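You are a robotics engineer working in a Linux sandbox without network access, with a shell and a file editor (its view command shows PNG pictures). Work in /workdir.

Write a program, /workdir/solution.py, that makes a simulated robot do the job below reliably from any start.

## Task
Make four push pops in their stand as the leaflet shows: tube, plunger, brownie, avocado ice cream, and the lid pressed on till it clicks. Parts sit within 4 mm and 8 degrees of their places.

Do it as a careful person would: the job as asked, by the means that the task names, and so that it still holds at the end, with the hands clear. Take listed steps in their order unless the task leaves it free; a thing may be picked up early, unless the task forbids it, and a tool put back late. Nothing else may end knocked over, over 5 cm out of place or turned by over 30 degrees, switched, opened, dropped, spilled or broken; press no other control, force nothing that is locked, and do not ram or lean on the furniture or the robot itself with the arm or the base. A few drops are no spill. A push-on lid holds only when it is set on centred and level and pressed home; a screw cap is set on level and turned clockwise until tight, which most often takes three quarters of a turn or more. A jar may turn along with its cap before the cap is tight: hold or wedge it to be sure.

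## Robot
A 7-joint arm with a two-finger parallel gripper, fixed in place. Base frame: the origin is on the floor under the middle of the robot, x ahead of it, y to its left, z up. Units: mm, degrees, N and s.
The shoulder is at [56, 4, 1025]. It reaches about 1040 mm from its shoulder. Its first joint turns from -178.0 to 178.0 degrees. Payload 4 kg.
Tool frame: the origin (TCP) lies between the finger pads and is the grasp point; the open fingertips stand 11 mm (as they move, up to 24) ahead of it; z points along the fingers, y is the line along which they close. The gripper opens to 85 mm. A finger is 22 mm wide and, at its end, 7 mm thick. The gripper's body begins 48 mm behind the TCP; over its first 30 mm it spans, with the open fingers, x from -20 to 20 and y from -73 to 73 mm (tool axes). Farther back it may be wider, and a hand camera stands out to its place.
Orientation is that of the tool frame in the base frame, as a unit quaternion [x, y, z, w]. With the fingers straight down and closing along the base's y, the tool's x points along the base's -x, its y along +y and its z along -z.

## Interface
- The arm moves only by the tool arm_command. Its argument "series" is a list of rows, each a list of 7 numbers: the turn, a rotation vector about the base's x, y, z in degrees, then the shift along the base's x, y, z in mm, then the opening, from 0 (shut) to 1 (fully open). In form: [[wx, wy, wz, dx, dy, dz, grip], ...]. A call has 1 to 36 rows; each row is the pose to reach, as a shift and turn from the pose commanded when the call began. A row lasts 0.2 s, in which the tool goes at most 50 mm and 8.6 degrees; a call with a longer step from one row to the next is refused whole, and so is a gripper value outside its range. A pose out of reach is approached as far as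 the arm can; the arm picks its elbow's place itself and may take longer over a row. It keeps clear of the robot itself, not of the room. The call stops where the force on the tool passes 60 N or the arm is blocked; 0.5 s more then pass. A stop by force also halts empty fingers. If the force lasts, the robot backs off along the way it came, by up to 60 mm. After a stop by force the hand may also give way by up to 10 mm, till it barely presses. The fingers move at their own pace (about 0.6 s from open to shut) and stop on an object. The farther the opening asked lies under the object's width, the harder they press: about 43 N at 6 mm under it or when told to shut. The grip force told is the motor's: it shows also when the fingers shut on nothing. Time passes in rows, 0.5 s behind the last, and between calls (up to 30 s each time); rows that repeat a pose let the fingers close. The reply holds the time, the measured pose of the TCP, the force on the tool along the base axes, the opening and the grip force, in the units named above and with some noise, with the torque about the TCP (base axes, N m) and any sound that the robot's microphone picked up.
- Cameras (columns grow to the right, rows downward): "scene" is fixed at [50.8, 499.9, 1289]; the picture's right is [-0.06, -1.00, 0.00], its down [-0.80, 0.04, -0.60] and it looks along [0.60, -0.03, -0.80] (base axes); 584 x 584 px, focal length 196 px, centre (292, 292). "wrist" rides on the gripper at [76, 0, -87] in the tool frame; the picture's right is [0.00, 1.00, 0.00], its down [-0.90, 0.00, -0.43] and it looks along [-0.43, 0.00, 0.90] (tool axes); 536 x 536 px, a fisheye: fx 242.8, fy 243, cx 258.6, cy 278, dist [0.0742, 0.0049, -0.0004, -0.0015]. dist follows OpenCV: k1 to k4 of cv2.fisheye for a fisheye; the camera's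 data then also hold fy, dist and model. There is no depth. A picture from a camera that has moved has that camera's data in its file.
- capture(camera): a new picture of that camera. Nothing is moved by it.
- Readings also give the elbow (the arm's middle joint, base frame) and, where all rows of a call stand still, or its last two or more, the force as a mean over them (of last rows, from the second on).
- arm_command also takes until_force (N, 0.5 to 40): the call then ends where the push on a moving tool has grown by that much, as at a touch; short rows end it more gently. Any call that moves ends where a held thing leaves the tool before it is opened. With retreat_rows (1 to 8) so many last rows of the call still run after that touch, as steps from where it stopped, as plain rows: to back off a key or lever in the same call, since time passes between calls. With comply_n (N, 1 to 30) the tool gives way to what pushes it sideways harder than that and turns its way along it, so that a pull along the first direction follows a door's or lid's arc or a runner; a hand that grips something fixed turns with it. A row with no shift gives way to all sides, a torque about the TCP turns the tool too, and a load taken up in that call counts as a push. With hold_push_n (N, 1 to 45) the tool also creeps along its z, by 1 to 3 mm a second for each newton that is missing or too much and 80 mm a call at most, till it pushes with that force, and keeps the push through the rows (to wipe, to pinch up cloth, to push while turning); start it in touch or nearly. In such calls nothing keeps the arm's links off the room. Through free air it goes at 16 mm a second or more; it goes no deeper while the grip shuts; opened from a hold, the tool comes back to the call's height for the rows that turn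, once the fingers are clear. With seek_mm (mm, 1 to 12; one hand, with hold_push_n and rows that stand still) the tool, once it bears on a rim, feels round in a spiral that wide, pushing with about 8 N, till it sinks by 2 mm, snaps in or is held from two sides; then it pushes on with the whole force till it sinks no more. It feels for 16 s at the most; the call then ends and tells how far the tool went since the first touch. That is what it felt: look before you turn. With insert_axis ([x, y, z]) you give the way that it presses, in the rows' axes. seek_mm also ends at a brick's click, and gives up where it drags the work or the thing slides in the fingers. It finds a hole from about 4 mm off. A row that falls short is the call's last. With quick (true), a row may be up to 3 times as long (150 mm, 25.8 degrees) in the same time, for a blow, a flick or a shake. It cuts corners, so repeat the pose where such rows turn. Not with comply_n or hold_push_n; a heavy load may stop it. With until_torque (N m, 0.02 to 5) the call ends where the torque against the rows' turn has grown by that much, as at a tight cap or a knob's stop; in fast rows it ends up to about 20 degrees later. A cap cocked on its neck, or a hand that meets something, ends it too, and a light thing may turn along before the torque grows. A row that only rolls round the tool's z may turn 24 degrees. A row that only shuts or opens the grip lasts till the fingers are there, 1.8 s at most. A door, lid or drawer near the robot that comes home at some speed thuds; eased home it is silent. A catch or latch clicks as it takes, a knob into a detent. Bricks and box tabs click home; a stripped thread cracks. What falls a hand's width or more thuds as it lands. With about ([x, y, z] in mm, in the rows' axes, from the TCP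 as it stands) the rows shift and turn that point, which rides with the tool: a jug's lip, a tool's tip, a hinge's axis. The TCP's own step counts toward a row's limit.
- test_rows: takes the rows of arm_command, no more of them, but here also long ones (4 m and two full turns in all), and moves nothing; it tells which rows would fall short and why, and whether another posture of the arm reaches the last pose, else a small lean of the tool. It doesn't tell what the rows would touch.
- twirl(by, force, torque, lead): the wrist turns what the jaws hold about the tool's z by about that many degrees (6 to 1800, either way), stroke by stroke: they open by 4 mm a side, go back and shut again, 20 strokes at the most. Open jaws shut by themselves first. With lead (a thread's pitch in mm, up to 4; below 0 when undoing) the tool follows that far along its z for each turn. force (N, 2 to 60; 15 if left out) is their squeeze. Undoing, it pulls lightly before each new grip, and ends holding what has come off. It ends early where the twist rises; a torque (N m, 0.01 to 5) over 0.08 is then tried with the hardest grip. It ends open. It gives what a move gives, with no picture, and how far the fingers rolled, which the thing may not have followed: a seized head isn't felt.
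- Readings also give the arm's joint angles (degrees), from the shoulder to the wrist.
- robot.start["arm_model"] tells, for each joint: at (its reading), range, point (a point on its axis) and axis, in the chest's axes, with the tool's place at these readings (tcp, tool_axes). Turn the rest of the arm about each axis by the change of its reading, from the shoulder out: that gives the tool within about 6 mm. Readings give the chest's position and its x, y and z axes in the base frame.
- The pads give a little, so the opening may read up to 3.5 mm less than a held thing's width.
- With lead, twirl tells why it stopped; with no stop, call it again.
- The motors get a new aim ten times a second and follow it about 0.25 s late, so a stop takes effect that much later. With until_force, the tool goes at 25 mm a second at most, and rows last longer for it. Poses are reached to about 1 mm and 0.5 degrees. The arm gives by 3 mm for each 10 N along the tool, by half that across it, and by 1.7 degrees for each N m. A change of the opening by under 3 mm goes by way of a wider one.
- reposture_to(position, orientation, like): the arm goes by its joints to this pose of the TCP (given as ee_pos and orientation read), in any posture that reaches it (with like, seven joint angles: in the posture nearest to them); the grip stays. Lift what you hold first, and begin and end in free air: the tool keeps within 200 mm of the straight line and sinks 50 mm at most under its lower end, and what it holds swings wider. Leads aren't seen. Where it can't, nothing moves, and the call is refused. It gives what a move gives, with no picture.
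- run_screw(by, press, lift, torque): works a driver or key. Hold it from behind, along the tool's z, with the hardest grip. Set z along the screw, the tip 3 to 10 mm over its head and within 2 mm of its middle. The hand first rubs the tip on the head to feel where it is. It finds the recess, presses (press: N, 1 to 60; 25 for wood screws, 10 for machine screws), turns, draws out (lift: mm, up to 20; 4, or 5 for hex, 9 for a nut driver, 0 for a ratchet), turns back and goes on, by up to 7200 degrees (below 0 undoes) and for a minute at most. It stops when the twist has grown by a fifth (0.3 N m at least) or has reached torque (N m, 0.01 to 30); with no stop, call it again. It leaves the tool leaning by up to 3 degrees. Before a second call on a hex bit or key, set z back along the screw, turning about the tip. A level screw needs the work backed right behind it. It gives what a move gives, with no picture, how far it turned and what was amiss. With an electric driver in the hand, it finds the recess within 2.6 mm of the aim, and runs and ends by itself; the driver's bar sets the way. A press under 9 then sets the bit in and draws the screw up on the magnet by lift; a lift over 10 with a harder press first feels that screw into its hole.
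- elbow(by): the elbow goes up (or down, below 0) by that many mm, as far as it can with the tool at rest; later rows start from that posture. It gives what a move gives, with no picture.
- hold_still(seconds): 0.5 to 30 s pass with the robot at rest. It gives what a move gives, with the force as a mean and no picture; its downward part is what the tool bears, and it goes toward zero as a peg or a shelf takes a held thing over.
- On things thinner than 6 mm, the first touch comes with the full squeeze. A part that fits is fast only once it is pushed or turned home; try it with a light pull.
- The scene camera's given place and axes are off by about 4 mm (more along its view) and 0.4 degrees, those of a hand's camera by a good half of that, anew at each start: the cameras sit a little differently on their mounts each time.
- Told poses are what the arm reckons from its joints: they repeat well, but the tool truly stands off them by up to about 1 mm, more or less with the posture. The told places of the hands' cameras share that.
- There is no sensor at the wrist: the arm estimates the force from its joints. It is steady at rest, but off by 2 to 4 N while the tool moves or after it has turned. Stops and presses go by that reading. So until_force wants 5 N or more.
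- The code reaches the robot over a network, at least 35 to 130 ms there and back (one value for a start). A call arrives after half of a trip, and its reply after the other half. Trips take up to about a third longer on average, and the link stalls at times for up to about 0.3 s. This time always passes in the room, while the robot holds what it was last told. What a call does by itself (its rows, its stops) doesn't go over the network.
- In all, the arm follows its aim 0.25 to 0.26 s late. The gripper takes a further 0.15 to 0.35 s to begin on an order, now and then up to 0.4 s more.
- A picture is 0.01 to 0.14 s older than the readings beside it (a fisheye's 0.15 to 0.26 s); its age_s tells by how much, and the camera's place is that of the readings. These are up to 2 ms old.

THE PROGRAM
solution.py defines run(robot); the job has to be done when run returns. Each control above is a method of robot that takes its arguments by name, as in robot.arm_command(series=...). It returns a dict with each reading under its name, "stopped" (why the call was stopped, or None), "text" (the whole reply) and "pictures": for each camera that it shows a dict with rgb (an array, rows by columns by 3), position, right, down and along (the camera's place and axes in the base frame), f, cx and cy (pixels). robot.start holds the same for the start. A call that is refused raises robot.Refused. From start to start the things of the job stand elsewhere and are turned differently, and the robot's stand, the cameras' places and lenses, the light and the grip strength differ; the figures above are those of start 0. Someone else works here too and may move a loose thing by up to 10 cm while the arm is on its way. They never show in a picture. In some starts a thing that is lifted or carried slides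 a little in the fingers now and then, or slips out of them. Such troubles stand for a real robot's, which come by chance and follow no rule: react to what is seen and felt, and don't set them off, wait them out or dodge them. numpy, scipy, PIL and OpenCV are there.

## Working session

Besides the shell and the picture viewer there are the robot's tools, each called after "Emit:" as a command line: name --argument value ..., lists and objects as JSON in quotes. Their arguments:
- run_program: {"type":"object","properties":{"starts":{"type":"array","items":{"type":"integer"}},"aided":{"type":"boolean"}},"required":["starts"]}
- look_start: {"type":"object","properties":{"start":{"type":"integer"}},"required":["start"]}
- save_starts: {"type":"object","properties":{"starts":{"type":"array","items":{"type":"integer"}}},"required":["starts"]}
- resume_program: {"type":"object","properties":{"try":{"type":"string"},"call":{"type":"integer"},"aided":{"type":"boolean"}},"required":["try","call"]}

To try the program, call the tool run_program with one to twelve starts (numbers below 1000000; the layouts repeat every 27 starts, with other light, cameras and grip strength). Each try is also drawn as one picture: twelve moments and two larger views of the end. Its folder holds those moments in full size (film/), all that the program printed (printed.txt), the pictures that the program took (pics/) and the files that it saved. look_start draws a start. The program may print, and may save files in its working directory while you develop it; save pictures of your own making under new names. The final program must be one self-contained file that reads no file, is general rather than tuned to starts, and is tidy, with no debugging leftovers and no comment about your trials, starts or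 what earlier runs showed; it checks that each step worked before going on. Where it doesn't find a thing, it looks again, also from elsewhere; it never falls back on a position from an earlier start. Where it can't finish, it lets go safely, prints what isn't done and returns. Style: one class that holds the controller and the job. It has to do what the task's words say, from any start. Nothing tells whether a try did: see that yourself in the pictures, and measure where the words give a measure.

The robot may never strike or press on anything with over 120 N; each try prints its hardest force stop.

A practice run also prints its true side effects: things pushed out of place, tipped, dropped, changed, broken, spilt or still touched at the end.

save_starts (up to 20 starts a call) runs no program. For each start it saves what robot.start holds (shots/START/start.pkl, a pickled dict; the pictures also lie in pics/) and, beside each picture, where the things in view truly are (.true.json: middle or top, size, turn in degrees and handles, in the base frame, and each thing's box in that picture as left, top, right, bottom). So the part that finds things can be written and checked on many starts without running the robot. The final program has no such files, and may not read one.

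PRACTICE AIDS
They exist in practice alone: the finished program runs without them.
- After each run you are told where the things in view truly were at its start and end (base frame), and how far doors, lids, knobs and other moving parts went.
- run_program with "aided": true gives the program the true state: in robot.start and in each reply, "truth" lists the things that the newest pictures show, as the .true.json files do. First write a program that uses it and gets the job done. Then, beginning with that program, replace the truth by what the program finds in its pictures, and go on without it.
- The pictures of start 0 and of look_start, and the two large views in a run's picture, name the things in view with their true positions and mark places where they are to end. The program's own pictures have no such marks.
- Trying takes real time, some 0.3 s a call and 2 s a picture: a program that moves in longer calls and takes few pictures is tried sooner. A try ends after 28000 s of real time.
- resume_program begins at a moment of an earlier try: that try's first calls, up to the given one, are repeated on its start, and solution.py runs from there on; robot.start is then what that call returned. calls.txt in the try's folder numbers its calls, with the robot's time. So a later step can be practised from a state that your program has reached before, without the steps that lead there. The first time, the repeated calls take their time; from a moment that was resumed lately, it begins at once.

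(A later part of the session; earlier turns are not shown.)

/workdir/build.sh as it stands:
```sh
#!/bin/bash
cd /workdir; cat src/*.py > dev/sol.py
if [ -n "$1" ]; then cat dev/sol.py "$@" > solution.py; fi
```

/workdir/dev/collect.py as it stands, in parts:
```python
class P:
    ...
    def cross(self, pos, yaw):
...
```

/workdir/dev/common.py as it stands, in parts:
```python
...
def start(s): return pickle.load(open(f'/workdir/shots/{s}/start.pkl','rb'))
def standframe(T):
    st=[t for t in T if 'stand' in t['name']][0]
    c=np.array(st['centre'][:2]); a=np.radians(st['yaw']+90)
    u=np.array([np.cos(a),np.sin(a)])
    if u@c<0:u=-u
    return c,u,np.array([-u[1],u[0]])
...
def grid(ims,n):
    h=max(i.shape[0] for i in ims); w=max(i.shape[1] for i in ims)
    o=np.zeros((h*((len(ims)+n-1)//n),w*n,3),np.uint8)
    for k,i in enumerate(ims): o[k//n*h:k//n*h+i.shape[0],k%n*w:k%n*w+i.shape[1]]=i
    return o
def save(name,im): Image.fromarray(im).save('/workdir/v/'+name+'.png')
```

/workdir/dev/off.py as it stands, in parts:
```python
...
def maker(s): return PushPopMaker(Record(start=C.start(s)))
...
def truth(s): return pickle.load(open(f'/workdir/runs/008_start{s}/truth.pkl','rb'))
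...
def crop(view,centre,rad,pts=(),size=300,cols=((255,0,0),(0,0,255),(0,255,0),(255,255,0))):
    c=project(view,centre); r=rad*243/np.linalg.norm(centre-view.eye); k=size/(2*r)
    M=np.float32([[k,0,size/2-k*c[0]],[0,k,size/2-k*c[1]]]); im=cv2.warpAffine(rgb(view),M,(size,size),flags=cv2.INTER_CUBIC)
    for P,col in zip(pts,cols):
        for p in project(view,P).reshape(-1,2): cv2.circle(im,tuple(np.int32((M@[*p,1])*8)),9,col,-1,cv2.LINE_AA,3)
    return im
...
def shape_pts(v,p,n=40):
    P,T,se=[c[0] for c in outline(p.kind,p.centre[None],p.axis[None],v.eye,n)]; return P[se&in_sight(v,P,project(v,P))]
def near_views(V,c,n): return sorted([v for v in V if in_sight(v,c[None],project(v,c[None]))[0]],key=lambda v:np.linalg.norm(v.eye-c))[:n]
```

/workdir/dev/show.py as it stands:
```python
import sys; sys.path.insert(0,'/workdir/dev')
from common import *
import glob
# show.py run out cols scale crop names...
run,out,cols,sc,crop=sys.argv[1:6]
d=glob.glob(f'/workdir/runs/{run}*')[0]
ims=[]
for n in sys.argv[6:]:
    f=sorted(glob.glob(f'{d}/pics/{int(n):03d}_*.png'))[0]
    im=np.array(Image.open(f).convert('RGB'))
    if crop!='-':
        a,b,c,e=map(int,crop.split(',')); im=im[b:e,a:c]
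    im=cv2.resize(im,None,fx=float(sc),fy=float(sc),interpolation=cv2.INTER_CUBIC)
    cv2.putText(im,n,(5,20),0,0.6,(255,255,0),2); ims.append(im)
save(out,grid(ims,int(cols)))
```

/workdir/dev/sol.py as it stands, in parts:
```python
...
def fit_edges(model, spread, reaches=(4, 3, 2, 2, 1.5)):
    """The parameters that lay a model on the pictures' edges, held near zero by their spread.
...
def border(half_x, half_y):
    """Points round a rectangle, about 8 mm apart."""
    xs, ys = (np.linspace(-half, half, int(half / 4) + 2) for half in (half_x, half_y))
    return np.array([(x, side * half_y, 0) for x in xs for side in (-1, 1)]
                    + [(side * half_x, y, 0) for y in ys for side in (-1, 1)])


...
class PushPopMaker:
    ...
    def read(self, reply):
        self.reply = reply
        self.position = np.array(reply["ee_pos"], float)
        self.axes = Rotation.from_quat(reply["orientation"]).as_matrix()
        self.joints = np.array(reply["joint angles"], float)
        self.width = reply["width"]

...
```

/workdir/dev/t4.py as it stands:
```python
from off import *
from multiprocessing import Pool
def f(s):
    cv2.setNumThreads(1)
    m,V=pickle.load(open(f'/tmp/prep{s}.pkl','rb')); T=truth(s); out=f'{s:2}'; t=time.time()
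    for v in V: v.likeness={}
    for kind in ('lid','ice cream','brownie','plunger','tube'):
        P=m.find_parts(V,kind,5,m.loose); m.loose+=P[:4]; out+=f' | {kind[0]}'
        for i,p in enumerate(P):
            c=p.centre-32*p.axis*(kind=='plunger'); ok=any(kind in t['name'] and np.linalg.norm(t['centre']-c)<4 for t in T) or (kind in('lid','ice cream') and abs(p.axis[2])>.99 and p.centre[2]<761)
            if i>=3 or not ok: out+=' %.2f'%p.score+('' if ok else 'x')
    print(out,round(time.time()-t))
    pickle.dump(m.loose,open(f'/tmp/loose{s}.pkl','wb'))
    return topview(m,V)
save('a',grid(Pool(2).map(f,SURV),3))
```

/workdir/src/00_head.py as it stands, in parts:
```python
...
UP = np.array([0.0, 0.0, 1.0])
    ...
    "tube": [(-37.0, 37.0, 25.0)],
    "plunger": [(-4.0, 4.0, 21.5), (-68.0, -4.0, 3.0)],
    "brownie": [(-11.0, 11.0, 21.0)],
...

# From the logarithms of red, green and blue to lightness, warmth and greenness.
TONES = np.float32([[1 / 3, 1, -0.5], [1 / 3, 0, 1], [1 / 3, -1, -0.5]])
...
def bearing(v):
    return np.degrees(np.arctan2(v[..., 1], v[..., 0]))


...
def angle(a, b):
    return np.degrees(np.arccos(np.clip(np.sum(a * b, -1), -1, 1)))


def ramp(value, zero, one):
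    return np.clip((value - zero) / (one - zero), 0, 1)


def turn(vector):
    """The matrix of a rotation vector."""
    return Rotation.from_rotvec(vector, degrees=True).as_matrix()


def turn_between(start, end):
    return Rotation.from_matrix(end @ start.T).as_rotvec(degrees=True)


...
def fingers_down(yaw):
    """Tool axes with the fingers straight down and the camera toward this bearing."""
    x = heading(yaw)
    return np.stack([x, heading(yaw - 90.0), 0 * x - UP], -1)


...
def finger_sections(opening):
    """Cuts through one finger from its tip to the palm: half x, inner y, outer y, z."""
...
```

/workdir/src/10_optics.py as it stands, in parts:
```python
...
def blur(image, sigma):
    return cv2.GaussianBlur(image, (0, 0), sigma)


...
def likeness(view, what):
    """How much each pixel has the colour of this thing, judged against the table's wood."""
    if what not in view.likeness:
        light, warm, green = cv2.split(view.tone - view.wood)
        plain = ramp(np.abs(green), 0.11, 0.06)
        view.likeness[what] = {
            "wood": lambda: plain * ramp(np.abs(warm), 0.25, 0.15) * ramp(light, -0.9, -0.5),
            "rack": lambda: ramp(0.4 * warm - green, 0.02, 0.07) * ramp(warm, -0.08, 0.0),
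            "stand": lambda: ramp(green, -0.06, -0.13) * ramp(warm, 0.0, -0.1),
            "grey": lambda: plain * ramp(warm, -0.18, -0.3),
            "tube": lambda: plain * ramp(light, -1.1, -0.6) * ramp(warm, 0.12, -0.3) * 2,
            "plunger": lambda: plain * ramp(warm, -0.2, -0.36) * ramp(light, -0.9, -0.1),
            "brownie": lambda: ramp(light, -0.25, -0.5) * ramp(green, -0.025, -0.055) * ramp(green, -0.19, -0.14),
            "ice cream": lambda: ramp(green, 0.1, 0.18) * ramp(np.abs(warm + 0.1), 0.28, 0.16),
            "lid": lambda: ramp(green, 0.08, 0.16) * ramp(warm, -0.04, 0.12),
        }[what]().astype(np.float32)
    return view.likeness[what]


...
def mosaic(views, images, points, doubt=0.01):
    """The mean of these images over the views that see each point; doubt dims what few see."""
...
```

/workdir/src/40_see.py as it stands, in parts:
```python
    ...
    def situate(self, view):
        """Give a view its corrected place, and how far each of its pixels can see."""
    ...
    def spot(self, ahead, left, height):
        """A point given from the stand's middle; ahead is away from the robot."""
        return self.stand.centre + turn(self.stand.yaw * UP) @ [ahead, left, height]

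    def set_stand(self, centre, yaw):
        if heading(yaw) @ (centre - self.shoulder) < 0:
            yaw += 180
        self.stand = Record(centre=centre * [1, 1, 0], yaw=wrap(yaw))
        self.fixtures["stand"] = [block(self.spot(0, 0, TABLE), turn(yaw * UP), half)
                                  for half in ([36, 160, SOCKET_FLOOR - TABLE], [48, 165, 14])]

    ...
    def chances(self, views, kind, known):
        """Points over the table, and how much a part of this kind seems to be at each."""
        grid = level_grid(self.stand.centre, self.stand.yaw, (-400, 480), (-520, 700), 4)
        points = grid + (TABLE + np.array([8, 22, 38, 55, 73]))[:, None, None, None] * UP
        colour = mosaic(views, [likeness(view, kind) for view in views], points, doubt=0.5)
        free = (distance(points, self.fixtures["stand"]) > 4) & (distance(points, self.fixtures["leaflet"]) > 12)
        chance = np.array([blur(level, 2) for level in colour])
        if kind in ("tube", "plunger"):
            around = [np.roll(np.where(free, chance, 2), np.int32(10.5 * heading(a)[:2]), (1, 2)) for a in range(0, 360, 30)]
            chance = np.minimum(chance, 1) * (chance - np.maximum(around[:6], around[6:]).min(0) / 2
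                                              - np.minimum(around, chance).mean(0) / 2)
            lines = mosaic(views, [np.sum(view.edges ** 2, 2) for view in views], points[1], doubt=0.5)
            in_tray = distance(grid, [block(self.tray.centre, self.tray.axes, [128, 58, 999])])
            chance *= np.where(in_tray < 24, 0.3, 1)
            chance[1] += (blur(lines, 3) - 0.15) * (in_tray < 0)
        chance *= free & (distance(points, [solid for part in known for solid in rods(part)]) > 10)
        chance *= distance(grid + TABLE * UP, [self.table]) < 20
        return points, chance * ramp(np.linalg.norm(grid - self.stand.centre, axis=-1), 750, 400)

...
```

View /workdir/v/a.png

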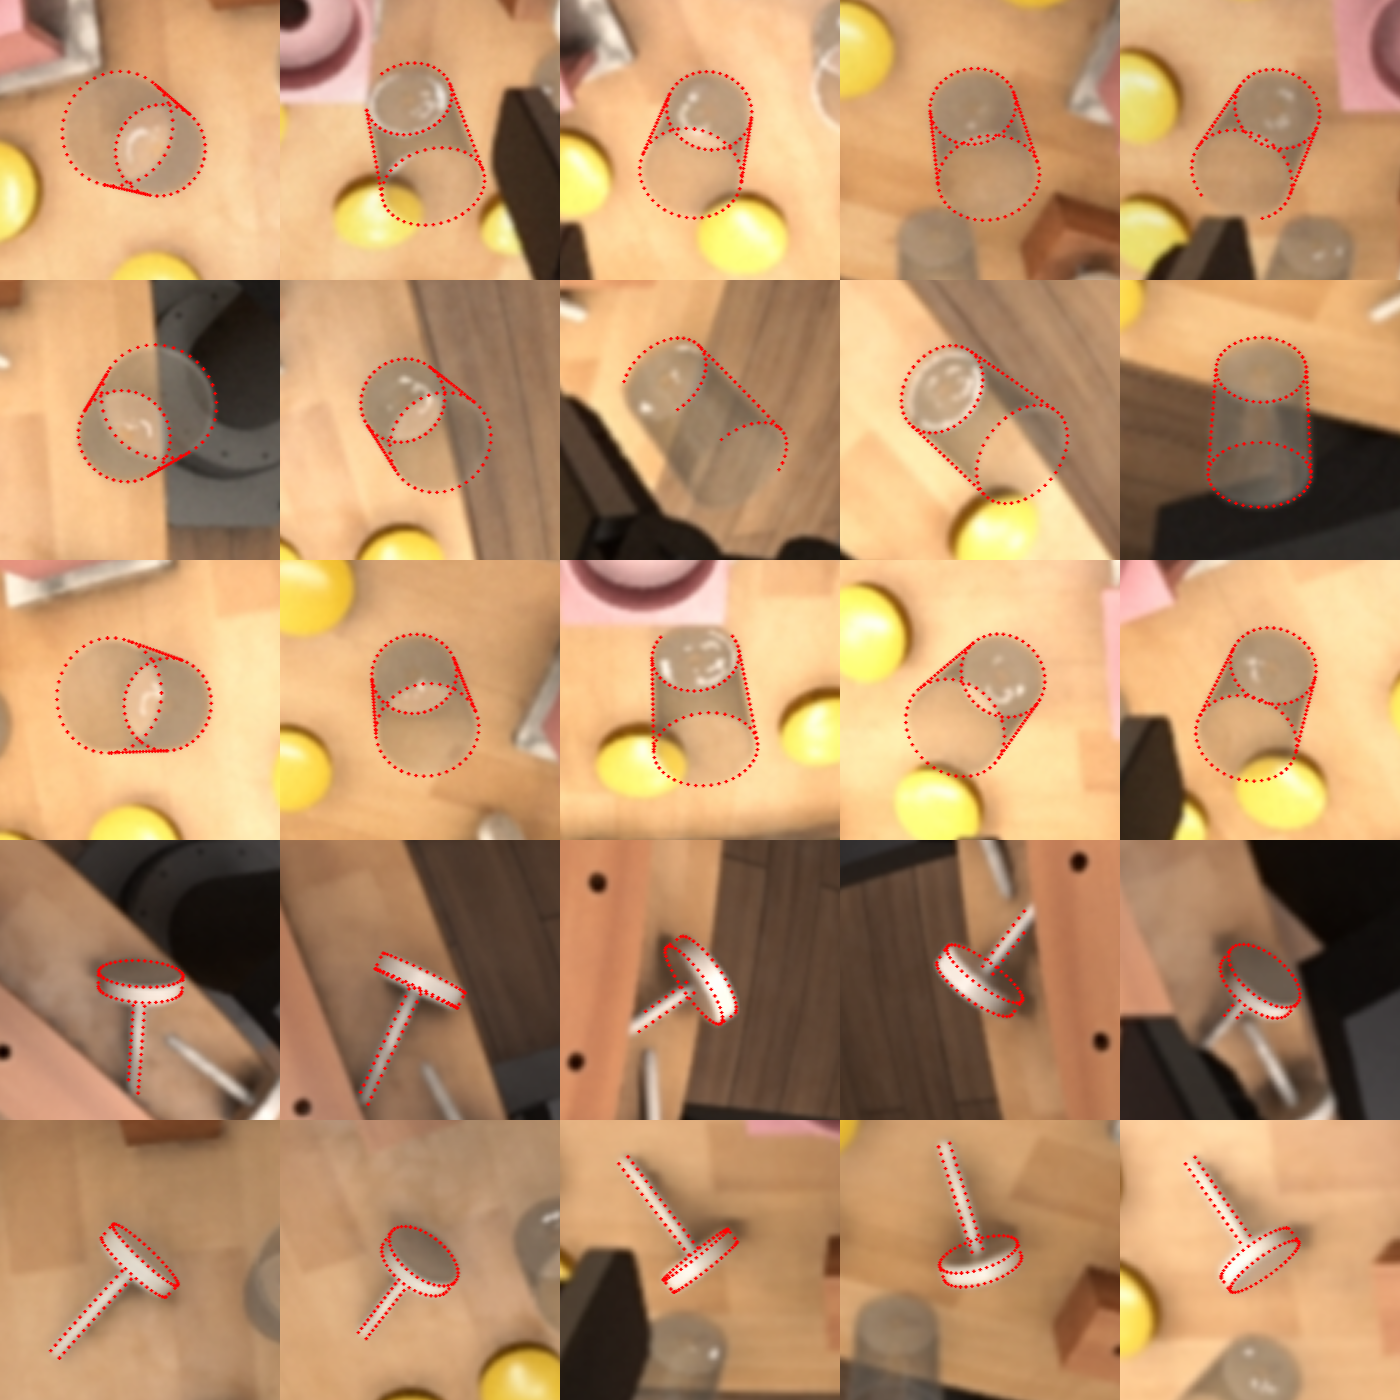

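```bash
cd /workdir && export OMP_NUM_THREADS=1 OPENBLAS_NUM_THREADS=1 && python - <<'E'
p='src/10_optics.py'; s=open(p).read()
s=s.replace("ramp(warm, 0.12, -0.3) * 2","ramp(warm + 0.6 * np.maximum(light, 0), 0.15, -0.3) * 2")
open(p,'w').write(s)
p='src/40_see.py'; s=open(p).read()
s=s.replace('''            lines = mosaic(views, [np.sum(view.edges ** 2, 2) for view in views], points[1], doubt=0.5)
''','''            lines = mosaic(views, [blur(np.sum(view.edges ** 2, 2), 1) for view in views], points, doubt=0.5)
''').replace('''            chance[1] += (blur(lines, 3) - 0.15) * (in_tray < 0)
''','''            chance[1] += (blur(lines[1], 3) - 0.15) * (in_tray < 0)
            if kind == "tube":
                off_rim = np.abs(np.hypot(*np.mgrid[-9:10, -9:10]) - 6.2)
                ring = (off_rim < 0.5) / np.sum(off_rim < 0.5) - (off_rim < 2.5) / np.sum(off_rim < 2.5)
                chance[2] += 4 * np.maximum(np.minimum(*(cv2.filter2D(lines[end], -1, ring) for end in (0, -1))), 0)
''').replace("np.array([8, 22, 38, 55, 73])","np.array([3, 20, 38, 55, 74])")
open(p,'w').write(s)
E
sed -i 's/(-68.0, -4.0, 3.0)/(-68.0, -4.0, 3.5)/' src/00_head.py
cat > src/20_arm.py <<'E'
def arm_pose(joints):
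    """The TCP, the tool's axes, the joints' axes and their places, all from the shoulder."""
    frame, place, hinges, places = np.eye(3), np.zeros(3), [], []
    for joint, hinge, link in zip(turn(joints[:, None] * HINGES), HINGES, LINKS):
        hinges.append(frame @ hinge)
        places.append(place)
        frame = frame @ joint
        place = place + frame @ link
    return place, frame * [-1, -1, 1], np.array(hinges), np.array(places)


def plain_posture(position, axes):
    """Joint angles, with the elbow straight up, for stacks of tool poses from the shoulder."""
    upper, fore, hand = LINKS[[2, 4, 6], 2]
    aside = -LINKS[:, 1].sum()
    wrist = position - hand * axes[..., 2]
    out = np.sqrt(np.maximum(wrist[..., 0] ** 2 + wrist[..., 1] ** 2 - aside ** 2, 1))
    waist = bearing(wrist) + np.degrees(np.arctan2(aside, out))
    elbow = np.arccos(np.clip((out ** 2 + wrist[..., 2] ** 2 - upper ** 2 - fore ** 2) / (2 * upper * fore), -1, 1))
    lift = np.arctan2(out, wrist[..., 2]) - np.arctan2(fore * np.sin(elbow), upper + fore * np.cos(elbow))
    lift, elbow = np.degrees(lift), np.degrees(elbow)
    rest = turn(-(lift + elbow)[..., None] * HINGES[1]) @ turn(-waist[..., None] * UP) @ (axes * [-1, -1, 1])
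    side = np.where(rest[..., 0, 2] < 0, -1, 1)
    twist = -bearing(side[..., None] * rest[..., :, 2])
    roll = bearing(-side[..., None] * rest[..., 2, :])
    return np.stack([waist, lift, 0 * lift, elbow, twist, side * angle(rest[..., 2], UP), roll], -1)


def joint_room(joints):
    """Degrees to the nearest end of a joint's working range."""
    return np.minimum(joints - JOINT_RANGE[0], JOINT_RANGE[1] - joints).min(-1)


def follow(joints, position, axes):
    """The joint angles at which the arm arrives when a row sends its tool to a pose nearby."""
    for _ in range(3):
        place, frame, hinges, places = arm_pose(joints)
        slopes = np.vstack([np.cross(hinges, place - places).T / 1000, hinges.T])
        error = np.r_[(position - place) / 1000, np.radians(turn_between(frame, axes))]
        joints = joints + np.degrees(np.linalg.lstsq(slopes, error, rcond=None)[0])
    return joints


def line(start, end, step=40.0, step_turn=7.0):
    """Tool poses along the straight way from one pose to another, without the first."""
    shift, rotation = end[0] - start[0], turn_between(start[1], end[1])
    count = int(max(np.linalg.norm(shift) / step, np.linalg.norm(rotation) / step_turn)) + 1
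    return [(start[0] + share * shift, turn(share * rotation) @ start[1]) for share in np.arange(1, count + 1) / count]


def hand_balls(opening):
    """Balls (x, y, z, radius) in the tool's frame that cover the hand, with a margin on its body."""
    sections = finger_sections(opening)
    levels = sections[0, 3] - np.array([0, 6, 13, 20, 27, 34, 42, 47, 58, 70, 85, 105])
    cuts = np.stack([np.interp(-levels, -sections[:, 3], column) for column in sections.T], 1)
    balls = [(x * share, side * y, z, min(3, 0.08 * (levels[0] - z))) for x, inner, outer, z in cuts
             for side in (-1, 1) for share, y in ((-1, inner), (-1, outer), (0, outer), (1, outer), (1, inner))]
    balls += [(0, 0, z, 46) for z in range(-115, -260, -28)]
    balls += [(x, 0, -96, 25) for x in (45, 62, 80)]
    balls += [(-38, y, z, 21) for y in (-14, 14) for z in (-88, -104)]
    balls += [(60, y, -149, 25) for y in (-30, 0, 30)]
    return np.array(balls + [(0, 0, -280, 72), (0, 0, -310, 84)], float)


E
python - <<'E'
p='/workdir/src/00_head.py'; s=open(p).read()
s=s.replace("""# From the logarithms""","""# The arm: each joint's axis, the link that follows it, and the range in which it works well.
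HINGES = np.array([(0, 0, 1), (0, 1, 0), (0, 0, -1), (0, 1, 0), (0, 0, -1), (0, 1, 0), (0, 0, -1)], float)
LINKS = np.array([(0, 0, 0), (0, -11.8, 0), (0, 0, 420.8), (0, -12.8, 0), (0, 0, 314.4), (0, 0, 0), (0, 0, 309.5)])
JOINT_RANGE = np.array([(-170, -120, -170, 18, -170, -113, -170), (170, 120, 170, 141, 170, 113, 170)])

# From the logarithms""")
open(p,'w').write(s)
E
./build.sh; cd dev; cat > t8.py <<'E'
from off import *
for s in range(27):
    m=maker(s); c,u,v=standframe(C.truth(s)); m.set_stand(np.r_[c,0],bearing(u)); F=turn(m.stand.yaw*UP)
    p,R,_,pl=arm_pose(m.joints); e=np.linalg.norm(p+m.shoulder-m.position),np.linalg.norm(turn_between(R,m.axes))
    g=m.spot(-70,0,1080)-m.shoulder; q=plain_posture(g,fingers_down(m.stand.yaw)); assert np.allclose(arm_pose(q)[0],g) and np.allclose(arm_pose(q)[1],fingers_down(m.stand.yaw))
    P=[arm_pose(m.joints+(q-m.joints)*k) for k in np.linspace(0,1,30)]
    W=(np.array([[a[0],a[3][3],a[3][5]] for a in P])+m.shoulder-m.stand.centre)@F
    print(s,'%.1f %.1f'%e,m.joints.astype(int),W[0,0].astype(int),'minv',W[...,1].min(0).astype(int),'maxu %d minz %d'%(W[:,0,0].max(),W[:,0,2].min()),((m.shoulder-m.stand.centre)@F)[:2].astype(int))
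R=Rotation.random(5).as_matrix(); q=plain_posture(np.array([400,100,-50.]),R); print([np.linalg.norm(turn_between(arm_pose(a)[1],b)).round(3) for a,b in zip(q,R)])
E
python t8.py; python t4.py
```

```text
0 26.1 0.1 [-134  -34  -82   82  -35  100 -133] [-321 -337 1122] minv [-337  -92 -337] maxu -70 minz 1080 [-543  -42]
1 25.6 0.0 [ -60   18    1   81    0   80 -118] [-124 -104 1062] minv [-104   -4 -103] maxu -70 minz 1062 [-543   42]
2 26.1 0.0 [  1  17 -36  91  10  74 140] [ -58  222 1033] minv [ 0 34  0] maxu -46 minz 1033 [-425   49]
3 26.3 0.1 [ -78   20    1   87    0   72 -100] [-417 -241 1018] minv [-241   56 -241] maxu -70 minz 1018 [-475  199]
4 26.3 0.0 [ -74    6    0   91    0   82 -104] [-307 -150 1093] minv [-150  153 -150] maxu -69 minz 1080 [-375  199]
5 25.5 0.2 [  32   45   80   81  -44   89 -134] [-264 -282 1016] minv [-282   31 -282] maxu -69 minz 997 [-542  107]
6 25.8 0.1 [  0  12 -34  97   7  72 143] [-315  -42 1029] minv [-52   7 -73] maxu -70 minz 1029 [-655  111]
7 25.4 0.1 [-72  27  17  79  -8  74 -89] [-122 -282 1005] minv [-282  -56 -282] maxu -64 minz 1005 [-492   42]
8 25.8 0.1 [ -18   27   26   78  -12   76 -134] [  12 -101 1017] minv [-101  125 -101] maxu 12 minz 1017 [-375  199]
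9 25.8 0.1 [ 61  12  -2  90   0  77 116] [-154  111 1055] minv [0 1 0] maxu -70 minz 1055 [-542    7]
10 26.4 0.1 [ -12   12   21   82   -4   85 -146] [-182 -216 1104] minv [-216  -30 -215] maxu -69 minz 1080 [-525    0]
11 25.3 0.0 [ 66   4   0  91   0  83 113] [-160  113 1099] minv [0 0 0] maxu -70 minz 1080 [-492    7]
12 25.8 0.1 [ -4  29 -41  65  19  91 146] [ -63 -274 1085] minv [-274 -193 -274] maxu -44 minz 1075 [-491  -28]
13 25.7 0.1 [   3   14   30   91   -7   76 -152] [-337 -351 1052] minv [-351  -52 -351] maxu -70 minz 1052 [-473   25]
14 25.8 0.1 [ -3  31 -38  66  19  88 149] [  86  211 1060] minv [  0 103   0] maxu 86 minz 1060 [-422  163]
15 26.2 0.1 [92 22 -1 83  0 74 85] [-155  146 1018] minv [   0 -121    0] maxu -70 minz 1018 [-489 -171]
16 26.0 0.1 [-45  41 -85  93  42  84 136] [-244 -341  991] minv [-341 -323 -340] maxu -69 minz 974 [-543  -42]
17 25.8 0.1 [ -54   15    0   86    0   77 -125] [-130  -99 1050] minv [-99 -37 -99] maxu -69 minz 1050 [-542   -7]
18 25.7 0.1 [ -43   11    2   93    0   74 -134] [-136 -196 1042] minv [-196   26 -196] maxu -70 minz 1042 [-396   94]
19 25.8 0.1 [  5  15 -31  82   7  85 144] [-203  271 1091] minv [ 0 58  0] maxu -69 minz 1079 [-575   99]
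20 25.8 0.0 [-43  26 -65  92  24  76 154] [-166  -65 1015] minv [ -65 -186  -65] maxu -70 minz 1014 [-575  -49]
21 25.9 0.1 [  -2   12   19   82   -3   85 -159] [-374 -356 1105] minv [-356  -65 -356] maxu -69 minz 1080 [-542    7]
22 26.0 0.1 [120 -44  79  96  44  92 137] [-242 -356 1020] minv [-356 -332 -356] maxu -69 minz 1020 [-492  -42]
23 26.0 0.1 [  -1   27   35   76  -15   81 -144] [  76  -23 1047] minv [-23 147 -35] maxu 76 minz 1047 [-356  190]
24 24.8 0.1 [ 15  21 -24  70   8  89 142] [ -51 -181 1101] minv [-181 -130 -181] maxu -48 minz 1080 [-492  -42]
25 26.1 0.0 [ 42  12  -6  92   1  75 131] [-121  118 1043] minv [   0 -140    0] maxu -70 minz 1043 [-404 -159]
26 26.2 0.1 [121 -43  78  88  43  98 141] [-288 -221 1058] minv [-221 -178 -221] maxu -70 minz 1058 [-543  107]
[np.float64(0.0), np.float64(0.0), np.float64(0.0), np.float64(0.0), np.float64(0.0)]
 2 | l 0.71 | i 0.73 | b 0.65 | p 0.64 0.34x | t 0.64 0.36x 37
 3 | l 0.74 | i 0.63 | b 0.57 | p 0.51 0.37x | t 0.64 0.33x 37
 6 | l 0.74 | i | b 0.69 | p 0.47 0.35x | t 0.65 0.47x 35
 8 | l 0.71 | i 0.69 | b 0.67 | p 0.49 0.34x | t 0.62 0.42x 38
22 | l 0.64 | i 0.67 | b 0.61 | p 0.60 0.34x | t 0.63 37
23 | l 0.73 0.31x | i 0.66 | b 0.68 | p 0.53 0.33x | t 0.65 0.41x 38
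```

```bash
cd /workdir && export OMP_NUM_THREADS=1 OPENBLAS_NUM_THREADS=1 && sed -i 's/(0, -12.8, 0)/(0, 12.8, 0)/' src/00_head.py && ./build.sh && cd dev && python t8.py | awk '{printf "%s ",$2}' ; echo; cat > t9.py <<'E'
from off import *
ims=[]
for s in (0,2,8,15):
    m,V=pickle.load(open(f'/tmp/prep{s}.pkl','rb')); L=pickle.load(open(f'/tmp/loose{s}.pkl','rb')); o=[]
    for name,b,h in (('plate',m.fixtures['stand'][0],[32,156,78]),('marble',m.fixtures['stand'][0],[48,165,10]),('rack',m.fixtures['rack'][0],[25,140,40]),('tray',m.tray,[150,80,12])):
        P=border(*h[:2])+h[2]*UP; T=np.where(abs(P[:,:1])<h[0],[1,0,0],[0,1,0])@b.axes.T
        m.fixtures['stand'][0].half[:]=[31,154,78]
        for v in V: m.situate(v)
        f=lambda x:[(v,b.centre+(P*(1+x/h))@b.axes.T,T,True) for v in V]
        x=fit_edges(f,[5,5,5 if name!='plate' else .01],(5,4,3,2,2)); o+=[name,x+h]
        if s==0 and name in('plate','marble'): ims.append(crop(V[7],m.spot(0,80,780),130,[f(x)[0][1]],480))
    print(*o)
    if s==0:
        p=[p for p in L if p.kind=='lid'][0]; ims+=[crop(v,p.centre,45,[shape_pts(v,p)],480) for v in near_views(V,p.centre,6)[2::2]]
save('a',grid(ims,4))
E
python t9.py; python show.py 006 b 4 1.6 110,150,410,420 90 107 122 143
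```

```text
0.5 0.6 0.6 0.8 0.7 0.4 0.6 0.5 0.3 0.2 0.9 0.4 0.7 0.7 0.6 0.8 0.7 0.7 0.3 0.7 0.3 0.7 0.5 0.5 0.8 0.8 0.9 np.float64(0.0), 
plate [ 34.14 157.75  78.  ] marble [ 47.51 164.57  14.57] rack [ 24.09 140.08  39.78] tray [151.17  80.43  11.18]
plate [ 34.2  158.04  78.  ] marble [ 47.49 165.18  14.58] rack [ 24.14 140.15  38.97] tray [153.55  82.31   9.31]
plate [ 34.17 157.97  78.  ] marble [ 47.48 164.97  14.38] rack [ 24.07 140.61  39.39] tray [150.72  80.83  10.97]
plate [ 34.15 158.01  78.  ] marble [ 47.6  164.93  14.48] rack [ 24.15 139.94  40.14] tray [155.34  79.85   5.71]
```

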